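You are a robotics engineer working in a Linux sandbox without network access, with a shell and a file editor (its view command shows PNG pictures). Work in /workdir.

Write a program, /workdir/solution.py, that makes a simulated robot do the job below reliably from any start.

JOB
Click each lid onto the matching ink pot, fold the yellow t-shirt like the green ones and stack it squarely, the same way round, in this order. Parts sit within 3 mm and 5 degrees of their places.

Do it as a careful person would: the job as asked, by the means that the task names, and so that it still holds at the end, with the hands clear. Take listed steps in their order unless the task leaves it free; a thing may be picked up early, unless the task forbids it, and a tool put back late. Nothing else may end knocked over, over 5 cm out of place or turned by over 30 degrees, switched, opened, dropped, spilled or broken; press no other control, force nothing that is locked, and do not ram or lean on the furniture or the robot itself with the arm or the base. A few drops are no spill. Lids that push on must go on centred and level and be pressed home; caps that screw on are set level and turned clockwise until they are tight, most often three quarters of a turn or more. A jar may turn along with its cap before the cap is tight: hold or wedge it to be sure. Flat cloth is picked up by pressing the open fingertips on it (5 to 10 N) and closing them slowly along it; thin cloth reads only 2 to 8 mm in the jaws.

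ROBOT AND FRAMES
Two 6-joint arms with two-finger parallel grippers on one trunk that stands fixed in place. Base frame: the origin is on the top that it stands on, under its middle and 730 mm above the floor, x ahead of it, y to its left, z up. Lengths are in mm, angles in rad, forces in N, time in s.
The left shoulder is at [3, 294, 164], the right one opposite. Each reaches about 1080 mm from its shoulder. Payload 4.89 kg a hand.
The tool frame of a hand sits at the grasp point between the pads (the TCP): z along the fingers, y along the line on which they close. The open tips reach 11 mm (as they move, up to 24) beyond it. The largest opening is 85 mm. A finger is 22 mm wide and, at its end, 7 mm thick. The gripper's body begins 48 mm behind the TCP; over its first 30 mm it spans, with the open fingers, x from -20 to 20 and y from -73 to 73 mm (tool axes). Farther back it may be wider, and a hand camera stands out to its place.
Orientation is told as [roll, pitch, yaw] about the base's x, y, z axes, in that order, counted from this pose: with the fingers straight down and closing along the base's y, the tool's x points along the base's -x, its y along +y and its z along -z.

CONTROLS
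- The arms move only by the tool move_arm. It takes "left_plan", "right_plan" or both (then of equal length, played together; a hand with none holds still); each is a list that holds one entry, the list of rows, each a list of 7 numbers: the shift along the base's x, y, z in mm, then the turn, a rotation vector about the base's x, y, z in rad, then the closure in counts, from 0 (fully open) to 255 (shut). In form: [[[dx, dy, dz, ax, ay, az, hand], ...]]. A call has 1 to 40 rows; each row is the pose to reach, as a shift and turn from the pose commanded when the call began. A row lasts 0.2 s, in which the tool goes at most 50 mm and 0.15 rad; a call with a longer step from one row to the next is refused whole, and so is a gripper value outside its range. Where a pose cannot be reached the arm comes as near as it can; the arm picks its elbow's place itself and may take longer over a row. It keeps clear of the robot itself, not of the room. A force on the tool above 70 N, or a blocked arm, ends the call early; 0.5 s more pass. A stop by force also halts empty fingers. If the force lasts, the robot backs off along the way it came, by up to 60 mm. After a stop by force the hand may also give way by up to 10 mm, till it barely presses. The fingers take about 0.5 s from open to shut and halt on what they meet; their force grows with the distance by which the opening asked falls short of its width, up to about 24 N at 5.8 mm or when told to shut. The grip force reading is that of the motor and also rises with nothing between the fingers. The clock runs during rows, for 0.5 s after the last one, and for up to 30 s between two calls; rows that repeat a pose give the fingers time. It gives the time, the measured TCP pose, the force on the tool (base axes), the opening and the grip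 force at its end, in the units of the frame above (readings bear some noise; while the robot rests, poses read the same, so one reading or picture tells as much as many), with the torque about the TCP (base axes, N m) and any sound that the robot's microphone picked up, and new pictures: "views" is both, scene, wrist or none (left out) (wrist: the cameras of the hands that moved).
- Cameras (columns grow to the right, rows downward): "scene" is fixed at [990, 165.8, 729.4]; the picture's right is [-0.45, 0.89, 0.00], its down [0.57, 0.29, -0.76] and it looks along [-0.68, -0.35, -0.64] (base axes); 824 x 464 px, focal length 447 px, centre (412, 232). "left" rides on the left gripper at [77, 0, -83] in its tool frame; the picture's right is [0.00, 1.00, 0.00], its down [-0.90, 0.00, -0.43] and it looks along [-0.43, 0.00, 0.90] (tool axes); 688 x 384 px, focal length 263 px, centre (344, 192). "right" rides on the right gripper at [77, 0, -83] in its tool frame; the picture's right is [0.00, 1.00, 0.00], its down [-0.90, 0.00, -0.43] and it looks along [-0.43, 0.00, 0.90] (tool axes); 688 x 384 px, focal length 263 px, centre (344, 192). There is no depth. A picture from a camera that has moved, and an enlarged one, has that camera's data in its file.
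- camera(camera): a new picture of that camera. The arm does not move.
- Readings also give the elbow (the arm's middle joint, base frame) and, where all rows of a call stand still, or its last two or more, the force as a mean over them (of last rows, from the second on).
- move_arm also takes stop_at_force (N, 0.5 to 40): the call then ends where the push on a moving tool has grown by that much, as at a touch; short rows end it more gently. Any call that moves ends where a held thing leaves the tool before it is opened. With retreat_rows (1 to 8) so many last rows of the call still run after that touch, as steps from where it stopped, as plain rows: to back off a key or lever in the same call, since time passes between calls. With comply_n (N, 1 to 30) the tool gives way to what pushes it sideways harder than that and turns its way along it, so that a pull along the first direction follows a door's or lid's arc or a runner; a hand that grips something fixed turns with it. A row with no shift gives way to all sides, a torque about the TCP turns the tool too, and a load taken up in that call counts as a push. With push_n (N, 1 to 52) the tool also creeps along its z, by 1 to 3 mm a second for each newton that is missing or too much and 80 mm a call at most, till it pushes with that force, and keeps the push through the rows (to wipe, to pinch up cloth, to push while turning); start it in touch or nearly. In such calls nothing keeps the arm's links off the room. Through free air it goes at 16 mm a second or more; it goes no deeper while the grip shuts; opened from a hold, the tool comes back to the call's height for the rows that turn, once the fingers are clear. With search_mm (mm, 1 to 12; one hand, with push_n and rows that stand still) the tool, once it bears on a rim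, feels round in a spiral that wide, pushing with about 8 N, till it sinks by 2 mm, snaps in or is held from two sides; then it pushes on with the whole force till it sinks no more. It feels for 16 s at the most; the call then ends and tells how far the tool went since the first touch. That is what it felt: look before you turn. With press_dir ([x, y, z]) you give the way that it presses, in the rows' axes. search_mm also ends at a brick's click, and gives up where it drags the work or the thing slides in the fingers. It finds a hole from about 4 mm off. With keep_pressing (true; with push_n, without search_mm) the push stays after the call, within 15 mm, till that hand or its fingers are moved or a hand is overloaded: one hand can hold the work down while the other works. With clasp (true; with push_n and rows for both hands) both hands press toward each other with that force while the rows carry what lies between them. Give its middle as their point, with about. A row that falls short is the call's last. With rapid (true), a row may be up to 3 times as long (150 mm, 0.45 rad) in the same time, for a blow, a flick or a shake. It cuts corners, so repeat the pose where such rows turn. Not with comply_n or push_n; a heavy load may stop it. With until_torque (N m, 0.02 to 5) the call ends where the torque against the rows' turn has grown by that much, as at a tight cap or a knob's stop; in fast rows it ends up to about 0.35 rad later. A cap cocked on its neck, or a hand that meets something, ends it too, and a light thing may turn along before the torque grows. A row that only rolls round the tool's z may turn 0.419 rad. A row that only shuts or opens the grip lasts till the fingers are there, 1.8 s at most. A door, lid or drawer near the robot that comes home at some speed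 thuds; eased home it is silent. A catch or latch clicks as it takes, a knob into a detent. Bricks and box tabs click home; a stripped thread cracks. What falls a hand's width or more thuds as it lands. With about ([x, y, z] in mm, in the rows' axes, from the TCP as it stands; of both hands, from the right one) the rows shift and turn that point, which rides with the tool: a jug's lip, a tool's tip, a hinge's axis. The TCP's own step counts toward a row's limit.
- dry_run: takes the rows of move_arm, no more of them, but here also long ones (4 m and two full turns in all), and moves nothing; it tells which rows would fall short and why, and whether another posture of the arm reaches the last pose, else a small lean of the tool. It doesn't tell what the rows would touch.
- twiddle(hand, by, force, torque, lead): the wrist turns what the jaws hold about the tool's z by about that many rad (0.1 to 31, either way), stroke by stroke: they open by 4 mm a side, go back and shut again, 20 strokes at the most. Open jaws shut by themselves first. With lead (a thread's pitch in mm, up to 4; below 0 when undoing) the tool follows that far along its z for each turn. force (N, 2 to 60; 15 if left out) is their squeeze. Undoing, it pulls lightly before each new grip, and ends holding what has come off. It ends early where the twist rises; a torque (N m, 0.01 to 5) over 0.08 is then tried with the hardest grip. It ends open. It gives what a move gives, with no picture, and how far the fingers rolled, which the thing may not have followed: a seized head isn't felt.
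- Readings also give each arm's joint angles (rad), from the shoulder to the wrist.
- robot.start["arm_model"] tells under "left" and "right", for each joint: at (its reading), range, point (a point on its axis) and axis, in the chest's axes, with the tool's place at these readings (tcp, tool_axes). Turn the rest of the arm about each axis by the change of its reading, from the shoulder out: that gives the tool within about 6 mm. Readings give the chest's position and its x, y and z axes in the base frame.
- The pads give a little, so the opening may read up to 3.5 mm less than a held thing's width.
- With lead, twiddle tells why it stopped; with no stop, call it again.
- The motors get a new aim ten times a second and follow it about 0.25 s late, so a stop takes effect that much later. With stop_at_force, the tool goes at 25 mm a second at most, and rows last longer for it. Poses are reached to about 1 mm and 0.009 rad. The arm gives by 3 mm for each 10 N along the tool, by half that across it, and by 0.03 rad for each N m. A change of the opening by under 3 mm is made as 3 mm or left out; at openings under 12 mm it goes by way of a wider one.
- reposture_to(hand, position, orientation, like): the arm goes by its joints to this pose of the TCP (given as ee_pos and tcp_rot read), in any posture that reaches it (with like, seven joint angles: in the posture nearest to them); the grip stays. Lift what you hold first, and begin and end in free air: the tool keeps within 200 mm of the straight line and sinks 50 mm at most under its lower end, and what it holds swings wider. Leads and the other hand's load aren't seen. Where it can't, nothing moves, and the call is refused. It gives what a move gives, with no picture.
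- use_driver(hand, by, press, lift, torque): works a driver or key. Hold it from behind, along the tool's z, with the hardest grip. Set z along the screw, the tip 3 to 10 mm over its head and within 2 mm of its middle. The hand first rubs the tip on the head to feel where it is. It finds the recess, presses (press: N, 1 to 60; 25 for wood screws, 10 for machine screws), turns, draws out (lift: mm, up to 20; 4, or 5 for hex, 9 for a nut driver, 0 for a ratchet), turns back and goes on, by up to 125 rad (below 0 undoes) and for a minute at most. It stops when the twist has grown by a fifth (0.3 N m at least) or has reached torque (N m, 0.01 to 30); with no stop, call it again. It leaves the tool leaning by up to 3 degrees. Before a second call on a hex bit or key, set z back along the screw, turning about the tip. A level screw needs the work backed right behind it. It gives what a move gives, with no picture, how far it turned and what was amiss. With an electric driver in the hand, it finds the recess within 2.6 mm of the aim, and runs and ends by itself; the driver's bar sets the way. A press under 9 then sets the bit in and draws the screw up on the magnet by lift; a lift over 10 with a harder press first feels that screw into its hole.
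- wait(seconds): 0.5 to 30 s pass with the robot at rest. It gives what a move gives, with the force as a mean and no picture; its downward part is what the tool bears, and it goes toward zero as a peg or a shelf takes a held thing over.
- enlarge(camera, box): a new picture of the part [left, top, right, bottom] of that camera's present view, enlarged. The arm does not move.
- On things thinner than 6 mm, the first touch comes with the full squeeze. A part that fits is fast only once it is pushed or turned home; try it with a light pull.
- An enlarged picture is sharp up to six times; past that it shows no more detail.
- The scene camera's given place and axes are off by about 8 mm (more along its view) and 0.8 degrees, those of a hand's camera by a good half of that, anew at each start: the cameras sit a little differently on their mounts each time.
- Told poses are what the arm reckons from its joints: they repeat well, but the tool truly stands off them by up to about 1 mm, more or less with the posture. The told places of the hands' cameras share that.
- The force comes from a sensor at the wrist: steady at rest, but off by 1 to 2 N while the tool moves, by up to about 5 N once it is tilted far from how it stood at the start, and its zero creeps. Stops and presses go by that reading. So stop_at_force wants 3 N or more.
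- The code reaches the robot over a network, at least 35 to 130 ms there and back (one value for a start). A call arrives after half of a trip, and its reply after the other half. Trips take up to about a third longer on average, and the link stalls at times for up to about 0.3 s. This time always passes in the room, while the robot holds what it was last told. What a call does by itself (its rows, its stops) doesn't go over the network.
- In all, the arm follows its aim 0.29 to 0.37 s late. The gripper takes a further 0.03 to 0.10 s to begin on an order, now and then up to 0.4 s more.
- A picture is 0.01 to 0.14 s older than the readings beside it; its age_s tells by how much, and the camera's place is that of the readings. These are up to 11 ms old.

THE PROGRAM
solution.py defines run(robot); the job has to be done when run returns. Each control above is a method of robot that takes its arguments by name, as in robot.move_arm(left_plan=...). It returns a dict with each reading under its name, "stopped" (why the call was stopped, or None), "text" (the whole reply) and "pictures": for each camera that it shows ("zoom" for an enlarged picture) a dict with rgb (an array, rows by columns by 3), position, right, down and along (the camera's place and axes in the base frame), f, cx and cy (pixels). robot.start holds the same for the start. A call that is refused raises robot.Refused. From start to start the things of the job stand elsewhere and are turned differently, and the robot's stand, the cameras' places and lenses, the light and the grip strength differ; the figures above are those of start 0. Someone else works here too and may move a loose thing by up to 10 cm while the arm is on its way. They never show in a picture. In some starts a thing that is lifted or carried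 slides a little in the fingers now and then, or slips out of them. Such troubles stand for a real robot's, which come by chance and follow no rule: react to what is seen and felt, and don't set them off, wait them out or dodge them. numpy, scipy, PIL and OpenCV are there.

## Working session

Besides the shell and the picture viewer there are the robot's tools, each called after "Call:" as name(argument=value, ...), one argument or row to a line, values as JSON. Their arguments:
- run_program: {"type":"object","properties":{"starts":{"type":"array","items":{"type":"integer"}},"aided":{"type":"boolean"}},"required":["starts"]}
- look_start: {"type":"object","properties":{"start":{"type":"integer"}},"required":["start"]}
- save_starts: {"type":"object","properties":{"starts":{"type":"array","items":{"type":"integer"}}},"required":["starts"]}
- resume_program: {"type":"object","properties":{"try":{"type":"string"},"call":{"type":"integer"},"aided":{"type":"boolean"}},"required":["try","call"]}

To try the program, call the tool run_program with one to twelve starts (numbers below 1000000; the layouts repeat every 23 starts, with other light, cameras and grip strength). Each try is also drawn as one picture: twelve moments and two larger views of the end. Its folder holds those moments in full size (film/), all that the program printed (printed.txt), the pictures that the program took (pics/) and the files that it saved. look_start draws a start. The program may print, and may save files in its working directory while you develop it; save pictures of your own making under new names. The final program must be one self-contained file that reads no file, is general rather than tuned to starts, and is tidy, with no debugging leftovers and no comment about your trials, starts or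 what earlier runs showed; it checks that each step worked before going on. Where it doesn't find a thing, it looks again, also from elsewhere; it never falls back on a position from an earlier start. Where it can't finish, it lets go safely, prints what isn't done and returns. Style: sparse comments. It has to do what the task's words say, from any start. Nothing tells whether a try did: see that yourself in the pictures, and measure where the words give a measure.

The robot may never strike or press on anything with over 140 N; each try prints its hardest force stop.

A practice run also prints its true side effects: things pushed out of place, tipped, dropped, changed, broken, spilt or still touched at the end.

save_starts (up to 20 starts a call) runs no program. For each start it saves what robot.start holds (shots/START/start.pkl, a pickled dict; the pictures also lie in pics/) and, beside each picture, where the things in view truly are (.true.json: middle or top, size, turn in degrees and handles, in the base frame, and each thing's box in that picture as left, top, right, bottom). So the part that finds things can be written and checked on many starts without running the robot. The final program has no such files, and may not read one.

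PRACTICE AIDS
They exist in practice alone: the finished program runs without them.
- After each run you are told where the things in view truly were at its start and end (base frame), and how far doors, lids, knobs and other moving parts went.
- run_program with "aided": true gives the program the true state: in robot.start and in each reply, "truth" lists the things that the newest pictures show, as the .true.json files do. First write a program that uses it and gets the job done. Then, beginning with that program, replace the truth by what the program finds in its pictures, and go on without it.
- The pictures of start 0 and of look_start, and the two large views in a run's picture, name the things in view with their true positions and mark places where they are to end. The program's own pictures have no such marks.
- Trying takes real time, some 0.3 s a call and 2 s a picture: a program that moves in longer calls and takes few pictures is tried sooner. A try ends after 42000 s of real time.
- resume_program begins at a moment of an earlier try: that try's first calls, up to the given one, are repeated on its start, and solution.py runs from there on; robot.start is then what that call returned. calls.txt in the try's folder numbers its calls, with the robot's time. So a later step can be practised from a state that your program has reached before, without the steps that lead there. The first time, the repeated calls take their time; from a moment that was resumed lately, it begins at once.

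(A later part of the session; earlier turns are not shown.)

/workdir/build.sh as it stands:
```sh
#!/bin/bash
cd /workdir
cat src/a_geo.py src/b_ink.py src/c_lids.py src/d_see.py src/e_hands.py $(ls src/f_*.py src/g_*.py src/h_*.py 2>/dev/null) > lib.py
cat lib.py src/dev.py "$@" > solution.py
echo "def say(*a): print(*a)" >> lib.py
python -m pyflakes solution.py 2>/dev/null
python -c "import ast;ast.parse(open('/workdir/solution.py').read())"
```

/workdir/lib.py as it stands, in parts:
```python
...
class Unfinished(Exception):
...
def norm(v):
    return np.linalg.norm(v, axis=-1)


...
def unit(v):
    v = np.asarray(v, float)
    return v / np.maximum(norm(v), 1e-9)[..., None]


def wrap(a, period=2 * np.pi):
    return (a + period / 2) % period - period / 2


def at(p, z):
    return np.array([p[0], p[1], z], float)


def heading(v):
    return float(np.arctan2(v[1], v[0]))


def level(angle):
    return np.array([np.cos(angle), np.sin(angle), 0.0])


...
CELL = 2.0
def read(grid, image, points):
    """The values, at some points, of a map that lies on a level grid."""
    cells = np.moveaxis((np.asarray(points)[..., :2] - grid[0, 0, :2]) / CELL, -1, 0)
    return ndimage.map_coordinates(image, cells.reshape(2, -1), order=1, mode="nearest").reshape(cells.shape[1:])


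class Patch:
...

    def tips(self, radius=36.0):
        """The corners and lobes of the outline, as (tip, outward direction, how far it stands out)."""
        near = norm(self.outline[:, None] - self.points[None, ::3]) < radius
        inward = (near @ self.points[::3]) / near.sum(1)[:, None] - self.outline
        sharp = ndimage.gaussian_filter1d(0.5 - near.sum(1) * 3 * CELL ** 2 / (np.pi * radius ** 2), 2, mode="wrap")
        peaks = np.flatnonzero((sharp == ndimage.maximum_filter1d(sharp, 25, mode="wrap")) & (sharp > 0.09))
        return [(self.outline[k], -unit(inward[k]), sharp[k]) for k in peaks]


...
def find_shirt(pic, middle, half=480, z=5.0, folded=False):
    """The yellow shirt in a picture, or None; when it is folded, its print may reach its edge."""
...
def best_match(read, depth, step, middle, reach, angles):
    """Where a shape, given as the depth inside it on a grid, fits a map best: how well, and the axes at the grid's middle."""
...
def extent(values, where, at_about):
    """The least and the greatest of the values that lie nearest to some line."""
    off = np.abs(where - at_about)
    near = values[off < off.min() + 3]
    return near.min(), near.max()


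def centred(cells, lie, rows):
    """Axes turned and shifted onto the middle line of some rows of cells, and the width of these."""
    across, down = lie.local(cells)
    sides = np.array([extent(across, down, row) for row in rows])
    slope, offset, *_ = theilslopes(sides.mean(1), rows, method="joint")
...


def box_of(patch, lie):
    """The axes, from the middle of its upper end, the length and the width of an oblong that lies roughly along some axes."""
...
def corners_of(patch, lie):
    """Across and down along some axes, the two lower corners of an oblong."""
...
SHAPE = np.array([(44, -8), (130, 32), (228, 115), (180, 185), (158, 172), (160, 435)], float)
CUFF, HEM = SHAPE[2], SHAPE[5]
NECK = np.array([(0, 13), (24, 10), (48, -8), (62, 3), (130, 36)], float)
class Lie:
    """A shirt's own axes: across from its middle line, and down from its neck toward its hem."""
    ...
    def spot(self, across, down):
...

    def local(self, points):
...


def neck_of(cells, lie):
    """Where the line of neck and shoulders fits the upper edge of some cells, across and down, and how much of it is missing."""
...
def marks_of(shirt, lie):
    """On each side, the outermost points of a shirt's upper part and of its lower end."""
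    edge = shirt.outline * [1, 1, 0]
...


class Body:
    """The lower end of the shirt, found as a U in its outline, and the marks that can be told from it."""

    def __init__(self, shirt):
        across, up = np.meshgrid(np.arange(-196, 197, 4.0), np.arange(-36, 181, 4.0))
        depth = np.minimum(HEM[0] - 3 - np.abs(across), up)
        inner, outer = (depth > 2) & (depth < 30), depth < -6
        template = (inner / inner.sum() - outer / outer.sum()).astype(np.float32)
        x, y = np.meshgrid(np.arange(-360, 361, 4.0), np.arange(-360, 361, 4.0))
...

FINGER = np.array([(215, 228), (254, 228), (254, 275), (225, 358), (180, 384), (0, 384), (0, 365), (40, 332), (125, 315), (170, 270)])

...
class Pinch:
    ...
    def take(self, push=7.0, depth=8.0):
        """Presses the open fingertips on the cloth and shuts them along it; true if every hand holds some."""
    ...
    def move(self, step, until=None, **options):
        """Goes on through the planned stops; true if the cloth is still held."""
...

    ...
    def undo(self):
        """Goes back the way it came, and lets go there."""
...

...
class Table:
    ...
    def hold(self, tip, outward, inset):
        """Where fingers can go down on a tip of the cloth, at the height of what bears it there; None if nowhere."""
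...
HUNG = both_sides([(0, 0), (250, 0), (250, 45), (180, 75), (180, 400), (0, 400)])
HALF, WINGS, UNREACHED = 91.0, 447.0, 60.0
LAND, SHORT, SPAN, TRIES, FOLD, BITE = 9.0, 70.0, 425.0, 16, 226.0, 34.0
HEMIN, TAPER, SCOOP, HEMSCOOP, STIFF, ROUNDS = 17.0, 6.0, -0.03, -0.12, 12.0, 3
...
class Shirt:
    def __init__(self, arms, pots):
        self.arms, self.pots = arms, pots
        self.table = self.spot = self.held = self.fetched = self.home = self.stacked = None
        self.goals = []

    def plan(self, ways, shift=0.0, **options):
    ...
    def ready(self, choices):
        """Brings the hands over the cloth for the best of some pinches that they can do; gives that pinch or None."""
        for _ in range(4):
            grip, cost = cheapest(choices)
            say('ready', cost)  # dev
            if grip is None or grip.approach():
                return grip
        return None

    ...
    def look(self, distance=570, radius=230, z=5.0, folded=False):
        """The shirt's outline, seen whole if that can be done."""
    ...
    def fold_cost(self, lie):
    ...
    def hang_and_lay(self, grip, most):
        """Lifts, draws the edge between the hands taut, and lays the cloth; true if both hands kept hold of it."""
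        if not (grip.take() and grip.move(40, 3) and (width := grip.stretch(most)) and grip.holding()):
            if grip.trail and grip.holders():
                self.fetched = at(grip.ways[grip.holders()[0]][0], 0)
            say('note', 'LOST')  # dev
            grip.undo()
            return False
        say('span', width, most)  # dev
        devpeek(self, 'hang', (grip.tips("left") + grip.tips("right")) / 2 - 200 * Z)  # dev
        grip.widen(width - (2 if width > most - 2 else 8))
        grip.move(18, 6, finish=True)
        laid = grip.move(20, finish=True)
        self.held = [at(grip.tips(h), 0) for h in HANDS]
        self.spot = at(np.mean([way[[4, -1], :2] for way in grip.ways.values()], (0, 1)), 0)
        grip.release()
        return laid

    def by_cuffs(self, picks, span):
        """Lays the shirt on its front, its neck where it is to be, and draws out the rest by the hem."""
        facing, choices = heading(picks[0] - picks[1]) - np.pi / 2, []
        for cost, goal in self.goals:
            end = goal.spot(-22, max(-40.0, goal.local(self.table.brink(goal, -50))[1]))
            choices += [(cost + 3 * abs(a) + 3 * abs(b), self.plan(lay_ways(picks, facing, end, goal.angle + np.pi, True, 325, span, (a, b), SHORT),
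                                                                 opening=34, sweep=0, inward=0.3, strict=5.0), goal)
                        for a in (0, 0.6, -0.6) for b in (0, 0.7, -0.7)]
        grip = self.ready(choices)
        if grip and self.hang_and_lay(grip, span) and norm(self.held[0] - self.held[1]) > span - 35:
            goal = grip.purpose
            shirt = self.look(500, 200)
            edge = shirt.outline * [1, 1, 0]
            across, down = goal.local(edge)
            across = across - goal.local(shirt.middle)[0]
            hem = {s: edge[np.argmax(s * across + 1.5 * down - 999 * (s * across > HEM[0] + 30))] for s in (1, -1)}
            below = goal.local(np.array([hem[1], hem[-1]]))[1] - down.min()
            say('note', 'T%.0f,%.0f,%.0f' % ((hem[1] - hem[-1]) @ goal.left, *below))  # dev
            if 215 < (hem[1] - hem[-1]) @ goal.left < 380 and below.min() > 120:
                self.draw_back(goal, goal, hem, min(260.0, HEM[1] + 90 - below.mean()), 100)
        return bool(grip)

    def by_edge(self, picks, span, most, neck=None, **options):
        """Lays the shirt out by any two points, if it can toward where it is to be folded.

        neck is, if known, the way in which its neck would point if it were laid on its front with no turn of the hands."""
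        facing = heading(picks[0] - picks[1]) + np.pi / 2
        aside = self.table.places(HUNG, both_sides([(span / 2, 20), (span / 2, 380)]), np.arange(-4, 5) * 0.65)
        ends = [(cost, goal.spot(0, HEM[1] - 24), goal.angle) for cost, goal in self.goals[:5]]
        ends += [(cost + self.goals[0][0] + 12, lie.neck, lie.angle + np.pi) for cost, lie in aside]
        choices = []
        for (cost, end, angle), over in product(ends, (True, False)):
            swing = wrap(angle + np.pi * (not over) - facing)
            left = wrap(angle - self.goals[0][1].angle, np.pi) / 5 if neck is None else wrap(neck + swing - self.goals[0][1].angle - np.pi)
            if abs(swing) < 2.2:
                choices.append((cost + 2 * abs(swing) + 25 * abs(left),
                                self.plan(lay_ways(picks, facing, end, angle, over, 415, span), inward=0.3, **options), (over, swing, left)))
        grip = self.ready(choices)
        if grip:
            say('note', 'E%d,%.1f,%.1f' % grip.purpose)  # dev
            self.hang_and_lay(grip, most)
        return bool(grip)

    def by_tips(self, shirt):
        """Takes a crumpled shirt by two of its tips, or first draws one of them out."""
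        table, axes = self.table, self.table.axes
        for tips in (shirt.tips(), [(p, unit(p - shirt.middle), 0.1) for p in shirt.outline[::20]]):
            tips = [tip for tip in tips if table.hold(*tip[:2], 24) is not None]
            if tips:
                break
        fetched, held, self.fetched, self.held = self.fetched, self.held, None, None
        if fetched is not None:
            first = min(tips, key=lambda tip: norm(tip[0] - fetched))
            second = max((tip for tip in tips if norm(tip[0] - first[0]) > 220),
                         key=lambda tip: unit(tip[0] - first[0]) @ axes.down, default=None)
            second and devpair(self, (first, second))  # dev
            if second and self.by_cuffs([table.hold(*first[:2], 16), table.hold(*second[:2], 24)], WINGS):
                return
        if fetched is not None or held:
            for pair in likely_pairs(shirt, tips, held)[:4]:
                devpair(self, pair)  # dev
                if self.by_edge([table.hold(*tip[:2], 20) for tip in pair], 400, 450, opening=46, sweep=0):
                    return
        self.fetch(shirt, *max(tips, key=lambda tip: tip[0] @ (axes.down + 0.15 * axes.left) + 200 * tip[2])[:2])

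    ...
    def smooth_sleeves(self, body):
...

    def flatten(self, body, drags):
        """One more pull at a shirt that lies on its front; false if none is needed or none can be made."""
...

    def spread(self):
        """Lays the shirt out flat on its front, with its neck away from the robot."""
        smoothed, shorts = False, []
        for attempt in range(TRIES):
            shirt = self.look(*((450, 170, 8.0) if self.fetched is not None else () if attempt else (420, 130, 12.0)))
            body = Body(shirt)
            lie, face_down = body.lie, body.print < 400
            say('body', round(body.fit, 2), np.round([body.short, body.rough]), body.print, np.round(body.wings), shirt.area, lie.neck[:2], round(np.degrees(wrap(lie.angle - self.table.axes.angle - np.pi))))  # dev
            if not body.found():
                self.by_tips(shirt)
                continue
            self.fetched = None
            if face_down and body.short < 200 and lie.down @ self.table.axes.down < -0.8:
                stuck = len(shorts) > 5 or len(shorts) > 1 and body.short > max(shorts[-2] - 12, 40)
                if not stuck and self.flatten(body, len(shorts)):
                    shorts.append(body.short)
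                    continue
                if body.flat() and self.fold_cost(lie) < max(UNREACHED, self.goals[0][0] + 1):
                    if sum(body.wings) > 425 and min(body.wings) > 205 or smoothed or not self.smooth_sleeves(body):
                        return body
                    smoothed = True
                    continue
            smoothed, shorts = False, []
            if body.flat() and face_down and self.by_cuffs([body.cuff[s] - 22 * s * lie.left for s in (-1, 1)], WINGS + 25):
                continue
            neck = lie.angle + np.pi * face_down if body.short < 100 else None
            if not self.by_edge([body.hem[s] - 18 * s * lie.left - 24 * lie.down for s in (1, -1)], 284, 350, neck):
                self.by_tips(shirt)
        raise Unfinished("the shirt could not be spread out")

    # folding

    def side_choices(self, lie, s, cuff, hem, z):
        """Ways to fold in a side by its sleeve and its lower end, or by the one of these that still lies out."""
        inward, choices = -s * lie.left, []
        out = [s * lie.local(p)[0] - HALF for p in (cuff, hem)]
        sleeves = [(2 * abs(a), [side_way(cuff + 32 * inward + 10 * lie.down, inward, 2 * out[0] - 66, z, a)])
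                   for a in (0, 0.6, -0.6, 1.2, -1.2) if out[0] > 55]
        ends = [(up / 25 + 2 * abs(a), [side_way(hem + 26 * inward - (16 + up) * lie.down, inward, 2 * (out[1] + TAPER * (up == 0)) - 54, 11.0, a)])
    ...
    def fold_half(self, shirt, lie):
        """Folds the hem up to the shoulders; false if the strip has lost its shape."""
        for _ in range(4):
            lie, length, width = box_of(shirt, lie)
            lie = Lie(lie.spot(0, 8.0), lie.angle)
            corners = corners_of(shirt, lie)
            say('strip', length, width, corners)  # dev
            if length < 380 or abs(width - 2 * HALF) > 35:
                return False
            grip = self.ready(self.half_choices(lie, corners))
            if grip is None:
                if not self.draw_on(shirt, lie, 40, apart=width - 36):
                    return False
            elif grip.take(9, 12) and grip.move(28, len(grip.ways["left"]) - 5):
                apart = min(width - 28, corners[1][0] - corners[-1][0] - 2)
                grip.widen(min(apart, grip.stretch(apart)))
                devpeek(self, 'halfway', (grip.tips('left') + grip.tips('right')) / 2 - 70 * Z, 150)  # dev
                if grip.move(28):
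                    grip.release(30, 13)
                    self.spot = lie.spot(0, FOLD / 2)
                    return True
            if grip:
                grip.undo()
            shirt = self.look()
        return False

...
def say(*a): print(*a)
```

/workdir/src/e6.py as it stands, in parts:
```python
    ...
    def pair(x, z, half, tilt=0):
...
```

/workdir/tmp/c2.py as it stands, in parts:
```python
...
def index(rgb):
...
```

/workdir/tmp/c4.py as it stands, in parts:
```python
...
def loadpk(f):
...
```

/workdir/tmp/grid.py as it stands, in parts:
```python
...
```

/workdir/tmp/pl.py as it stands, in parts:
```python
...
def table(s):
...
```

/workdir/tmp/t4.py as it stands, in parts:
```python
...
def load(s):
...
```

```bash
cd /workdir && python - <<'EOF'
import re
def sub(s,a,b):
    assert s.count(a)>=1,a
    return s.replace(a,b)
p='src/d_see.py'; s=open(p).read()
s=sub(s,'''    def tips(self, radius=36.0):''','''    def outward(self, point):
        return unit(at(point - self.points[norm((self.points - point)[:, :2]) < 40].mean(0), 0))

    def tips(self, radius=36.0):''')
old=s[s.index("class Body:"):s.index("FINGER = ")]
new='''def yoke_of(shirt):
    """How well the shoulders with both sleeves fit an outline, and the shirt's axes by them."""
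    down, across = np.mgrid[-48:209:4.0, -272:273:4.0]
    shape = np.vstack([NECK[0], SHAPE, SHAPE[::-1] * [-1, 1]]).astype(np.float32)
    depth = np.vectorize(lambda *point: cv2.pointPolygonTest(shape, point, True))(across, down)
    fit, lie = best_match(lambda points: shirt.depth(points) > 0, depth, 4, shirt.middle, 220, np.arange(72) * np.pi / 36)
    return fit, Lie(lie.spot(0, -80), lie.angle)


def trunk_of(shirt):
    """How well the hem with the sides above it fits an outline, and the shirt's axes by them."""
    across, up = np.meshgrid(np.arange(-196, 197, 4.0), np.arange(-36, 181, 4.0))
    depth = np.minimum(HEM[0] - 3 - np.abs(across), up)
    inner, outer = (depth > 2) & (depth < 30), depth < -6
    template = (inner / inner.sum() - outer / outer.sum()).astype(np.float32)
    x, y = np.meshgrid(np.arange(-360, 361, 4.0), np.arange(-360, 361, 4.0))
    found = []
    for angle in np.arange(90) * np.pi / 45:
        grid = Lie(shirt.middle, angle).spot(x, -y)
        match = cv2.matchTemplate((shirt.depth(grid) > 0).astype(np.float32), template, cv2.TM_CCORR)
        row, column = np.unravel_index(match.argmax(), match.shape)
        found.append((match.max(), Lie(grid[row + 9, column + 49] - HEM[1] * level(angle), angle)))
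    return max(found, key=lambda fit: fit[0])


class Body:
    """What an outline tells of the shirt: whether its hem and its cuffs show, where, and how much of its length is missing."""

    def __init__(self, shirt):
        fit, lie = trunk_of(shirt)
        cells = shirt.points * [1, 1, 0]
        self.shirt, self.short, self.rough = shirt, np.inf, np.inf
        self.fit = fit  # dev
        if fit > 0.76:
            lie = centred(cells, lie, np.linspace(235, 385, 10))[0]
            across, down = lie.local(cells)
            lie = Lie(lie.spot(0, np.median([extent(down, across, u)[1] for u in range(-125, 126, 50)]) - HEM[1]), lie.angle)
            middle, self.short, self.rough = neck_of(cells, lie)
            if self.flat():
                neck = lie.spot(middle, self.short)
                lie = Lie(neck, heading(lie.spot(0, HEM[1]) - neck))
        self.mark(lie, fit > 0.76)
        self.has_hem = fit > (0.86 if self.has_cuffs else 0.945)
        if not (self.has_hem or self.has_cuffs):
            fit, lie = yoke_of(shirt)
            self.mark(lie, fit > 0.67)
        r, g, b = np.log(shirt.rgb[shirt.depths > 8] + 8.0).T
        self.print = CELL ** 2 * ((g - r > np.median(g - r) + 0.07) & (r < np.median(r) - 0.2)).sum()

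    def mark(self, lie, sure):
        self.lie, (self.cuff, self.hem) = lie, marks_of(self.shirt, lie)
        self.wings = [s * lie.local(cuff)[0] for s, cuff in self.cuff.items()]
        self.has_cuffs = sure and min(self.wings) > 185

    def flat(self, lenience=6):
        return self.short < 21 + 3 * lenience and self.rough < 9 + lenience


'''
s=sub(s,old,new); open(p,'w').write(s)

p='src/g_job.py'; s=open(p).read()
old=s[s.index("    def spread(self):"):s.index("    # folding")]
new='''    def lay_anew(self, body):
        """Lays the shirt again by its cuffs, in two steps where it has to be turned far, or else by its hem."""
        shirt, lie, face_down = body.shirt, body.lie, body.print < PRINT
        neck = lie.angle + np.pi * face_down
        cuffs = [self.table.hold(body.cuff[s], shirt.outward(body.cuff[s]), 22) for s in ((-1, 1) if face_down else (1, -1))]
        if body.has_cuffs and all(cuff is not None for cuff in cuffs):
            if self.by_cuffs(cuffs, WINGS + 15) or self.by_edge(cuffs, WINGS, WINGS, neck, opening=36, sweep=0):
                return True
        hem = [body.hem[s] - 18 * s * lie.left - 28 * lie.down for s in (1, -1)]
        return body.has_hem and self.by_edge(hem, 284, 350, neck if body.short < 135 else None, opening=44)

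    def spread(self):
        """Lays the shirt out flat on its front, with its neck away from the robot."""
        smoothed, shorts, view = False, [], (420, 130, 12.0)
        for _ in self.tries:
            shirt, view = self.look(*(view if self.fetched is None else (450, 170, 8.0))), ()
            body = Body(shirt)
            lie = body.lie
            say('body', round(body.fit, 2), np.round([body.short, body.rough]), body.print, np.round(body.wings), shirt.area, lie.neck[:2], round(np.degrees(wrap(lie.angle - self.table.axes.angle - np.pi))))  # dev
            body.has_cuffs and not body.has_hem and say('note', 'Y' + 'P' * int(body.print > PRINT))  # dev
            if body.has_hem and body.print < PRINT and body.short < 200 and lie.down @ self.table.axes.down < -0.8:
                self.fetched = None
                stuck = len(shorts) > 5 or len(shorts) > 1 and body.short > max(shorts[-2] - 12, 40)
                if not stuck and self.flatten(body, len(shorts)):
                    shorts.append(body.short)
                    continue
                if body.flat() and self.fold_cost(lie) < max(UNREACHED, self.goals[0][0] + 1):
                    if sum(body.wings) > 425 and min(body.wings) > 205 or smoothed or not self.smooth_sleeves(body):
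                        return body
                    smoothed = True
                    continue
            smoothed, shorts = False, []
            if not self.lay_anew(body):
                self.by_tips(shirt)
        raise Unfinished("the shirt could not be spread out")

'''
s=sub(s,old,new)
s=sub(s,"        self.goals = []\n","        self.goals, self.tries = [], iter(range(TRIES))\n")
s=sub(s,"HALF, WINGS, UNREACHED = 91.0, 447.0, 60.0","HALF, WINGS, UNREACHED, PRINT = 91.0, 447.0, 60.0, 400.0")
s=sub(s,"9.0, 70.0, 425.0, 16,","9.0, 70.0, 425.0, 30,")
s=sub(s,'''        for cost, goal in self.goals:
            end = goal.spot(-22''','''        for cost, goal in (goal for goal in self.goals if abs(wrap(goal[1].angle + np.pi - facing)) < 2.3):
            end = goal.spot(-22''')
s=sub(s,'''        if not (grip.take() and grip.move(40, 3)''','''        self.fetched = None
        if not (grip.take() and grip.move(40, 3)''')
s=sub(s,"for tip in pair], 400, 450, opening=46","for tip in pair], np.clip(norm(pair[0][0] - pair[1][0]), 300, 430), 450, opening=46")
old=s[s.index("        for _ in range(4):\n            lie, length, width = box_of(shirt, lie)\n            lie = Lie(lie.spot(0, 8.0)"):s.index("            say('strip'")]
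new='''        inset = 0.0
        for _ in range(5):
            lie, length, width = box_of(shirt, lie)
            lie = Lie(lie.spot(0, 8.0), lie.angle)
            corners = {s: (across - s * inset, down) for s, (across, down) in corners_of(shirt, lie).items()}
'''
s=sub(s,old,new)
s=sub(s,'''            if grip:
                grip.undo()
            shirt = self.look()''','''            if grip:
                grip.undo()
                inset = (inset + 11) % 27
            shirt = self.look()''')
open(p,'w').write(s)
EOF
./build.sh src/xdev.py; cd tmp; python - <<'EOF'
import pickle
r=pickle.load(open('yk0.pkl','rb'))+pickle.load(open('yk1.pkl','rb'))
print(sorted(round(x[9]) for x in r if 0<x[9]<1500))
print([x for x in r if x[1]>.67 and x[2]>100])
print([(x[0],round(float(x[4]),2),round(x[8])) for x in r if .76<x[4]<=.86 and x[5]>185])
EOF
cat > y2.py <<'EOF'
from grid import *
import lib,time
lib.say=lambda *a:0
for f in '185/v_22 187/v_11 188/v_11 188/v_07 190/v_13 190/v_07 189/v_10 188/v_09 190/v_11 188/v_14'.split():
    pic,t=loadpk('../runs/051_start%sspread.pkl'%f); P=find_shirt(pic,t['centre']); t0=time.time(); b=Body(P)
    print(f,b.has_hem,b.has_cuffs,np.round(b.wings),b.print,round(time.time()-t0,1),P.outward(b.cuff[1]).round(1))
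EOF
python y2.py
```

```text
[4, 4, 12, 40, 68, 164, 180, 460, 680, 716, 732, 1016, 1432, 1488]
[('051:189:10', np.float32(0.76599085), np.float64(342.14762895568924), np.float64(217.94497935990182), np.float32(0.82338566), np.float64(166.16772305808792), np.float64(313.82319863260585), np.float64(323.36357246913263), np.float64(63.67214553882086), np.float64(5056.0), 112.464)]
[('051:186:08', 0.83, 13), ('045:168:06', 0.81, 162), ('051:188:17', 0.84, 44), ('051:189:20', 0.85, 12), ('051:189:23', 0.83, 34), ('045:168:08', 0.77, 47)]
185/v_22 False True [197. 233.] 0.0 0.6 [ 0.8 -0.5  0. ]
187/v_11 False True [221. 235.] 5676.0 0.5 [ 1.  -0.1  0. ]
188/v_11 False True [230. 205.] 5800.0 0.5 [ 0.3 -0.9  0. ]
188/v_07 False False [222. 224.] 4544.0 0.6 [ 0. -1.  0.]
190/v_13 False True [207. 233.] 0.0 0.5 [ 0.4 -0.9  0. ]
190/v_07 False True [193. 227.] 5952.0 0.5 [-0.7 -0.8  0. ]
189/v_10 False True [218. 218.] 5056.0 0.5 [-0.9 -0.5  0. ]
188/v_09 True True [237. 241.] 0.0 0.3 [-0.3  1.   0. ]
190/v_11 True True [252. 232.] 1016.0 0.3 [-0.3  0.9  0. ]
188/v_14 False False [272. 213.] 0.0 0.5 [-0.2  1.   0. ]
```

```bash
cd /workdir && ls && cat build.sh && wc -l src/*.py && ls runs | tail -20
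```

```text
build.sh
lib.py
lsum.py
mont.py
old
pics
runs
shots
solution.py
src
start0
tmp
#!/bin/bash
cd /workdir
cat src/a_geo.py src/b_ink.py src/c_lids.py src/d_see.py src/e_hands.py $(ls src/f_*.py src/g_*.py src/h_*.py 2>/dev/null) > lib.py
cat lib.py src/dev.py "$@" > solution.py
echo "def say(*a): print(*a)" >> lib.py
python -m pyflakes solution.py 2>/dev/null
python -c "import ast;ast.parse(open('/workdir/solution.py').read())"
   470 src/a_geo.py
   198 src/b_ink.py
    30 src/body.py
   407 src/c_lids.py
   105 src/core.py
   358 src/d_see.py
    55 src/dev.py
    17 src/e1.py
    14 src/e2.py
    20 src/e3.py
    23 src/e4.py
    13 src/e5.py
    68 src/e6.py
    21 src/e7.py
   237 src/e_hands.py
   156 src/f_shirt.py
   581 src/g_job.py
    37 src/h_run.py
    53 src/kin.py
    33 src/l1.py
    35 src/l2.py
    25 src/l3.py
     3 src/l4.py
    52 src/l5.py
    25 src/l6.py
    17 src/vis.py
    54 src/x1.py
    14 src/x10.py
     4 src/x11.py
     5 src/x12.py
    13 src/x13.py
    20 src/x14.py
    13 src/x15.py
    68 src/x2.py
    96 src/x3.py
    36 src/x4.py
    44 src/x5.py
    16 src/x6.py
    46 src/x7.py
    73 src/x8.py
    21 src/x9.py
    46 src/xdev.py
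  3622 total
045_start177
045_start181
045_start183
046_start177
047_start177
048_start181
049_start165
049_start174
049_start177
049_start181
050_start165
050_start181
051_start184
051_start185
051_start186
051_start187
051_start188
051_start189
051_start190
051_start191
```

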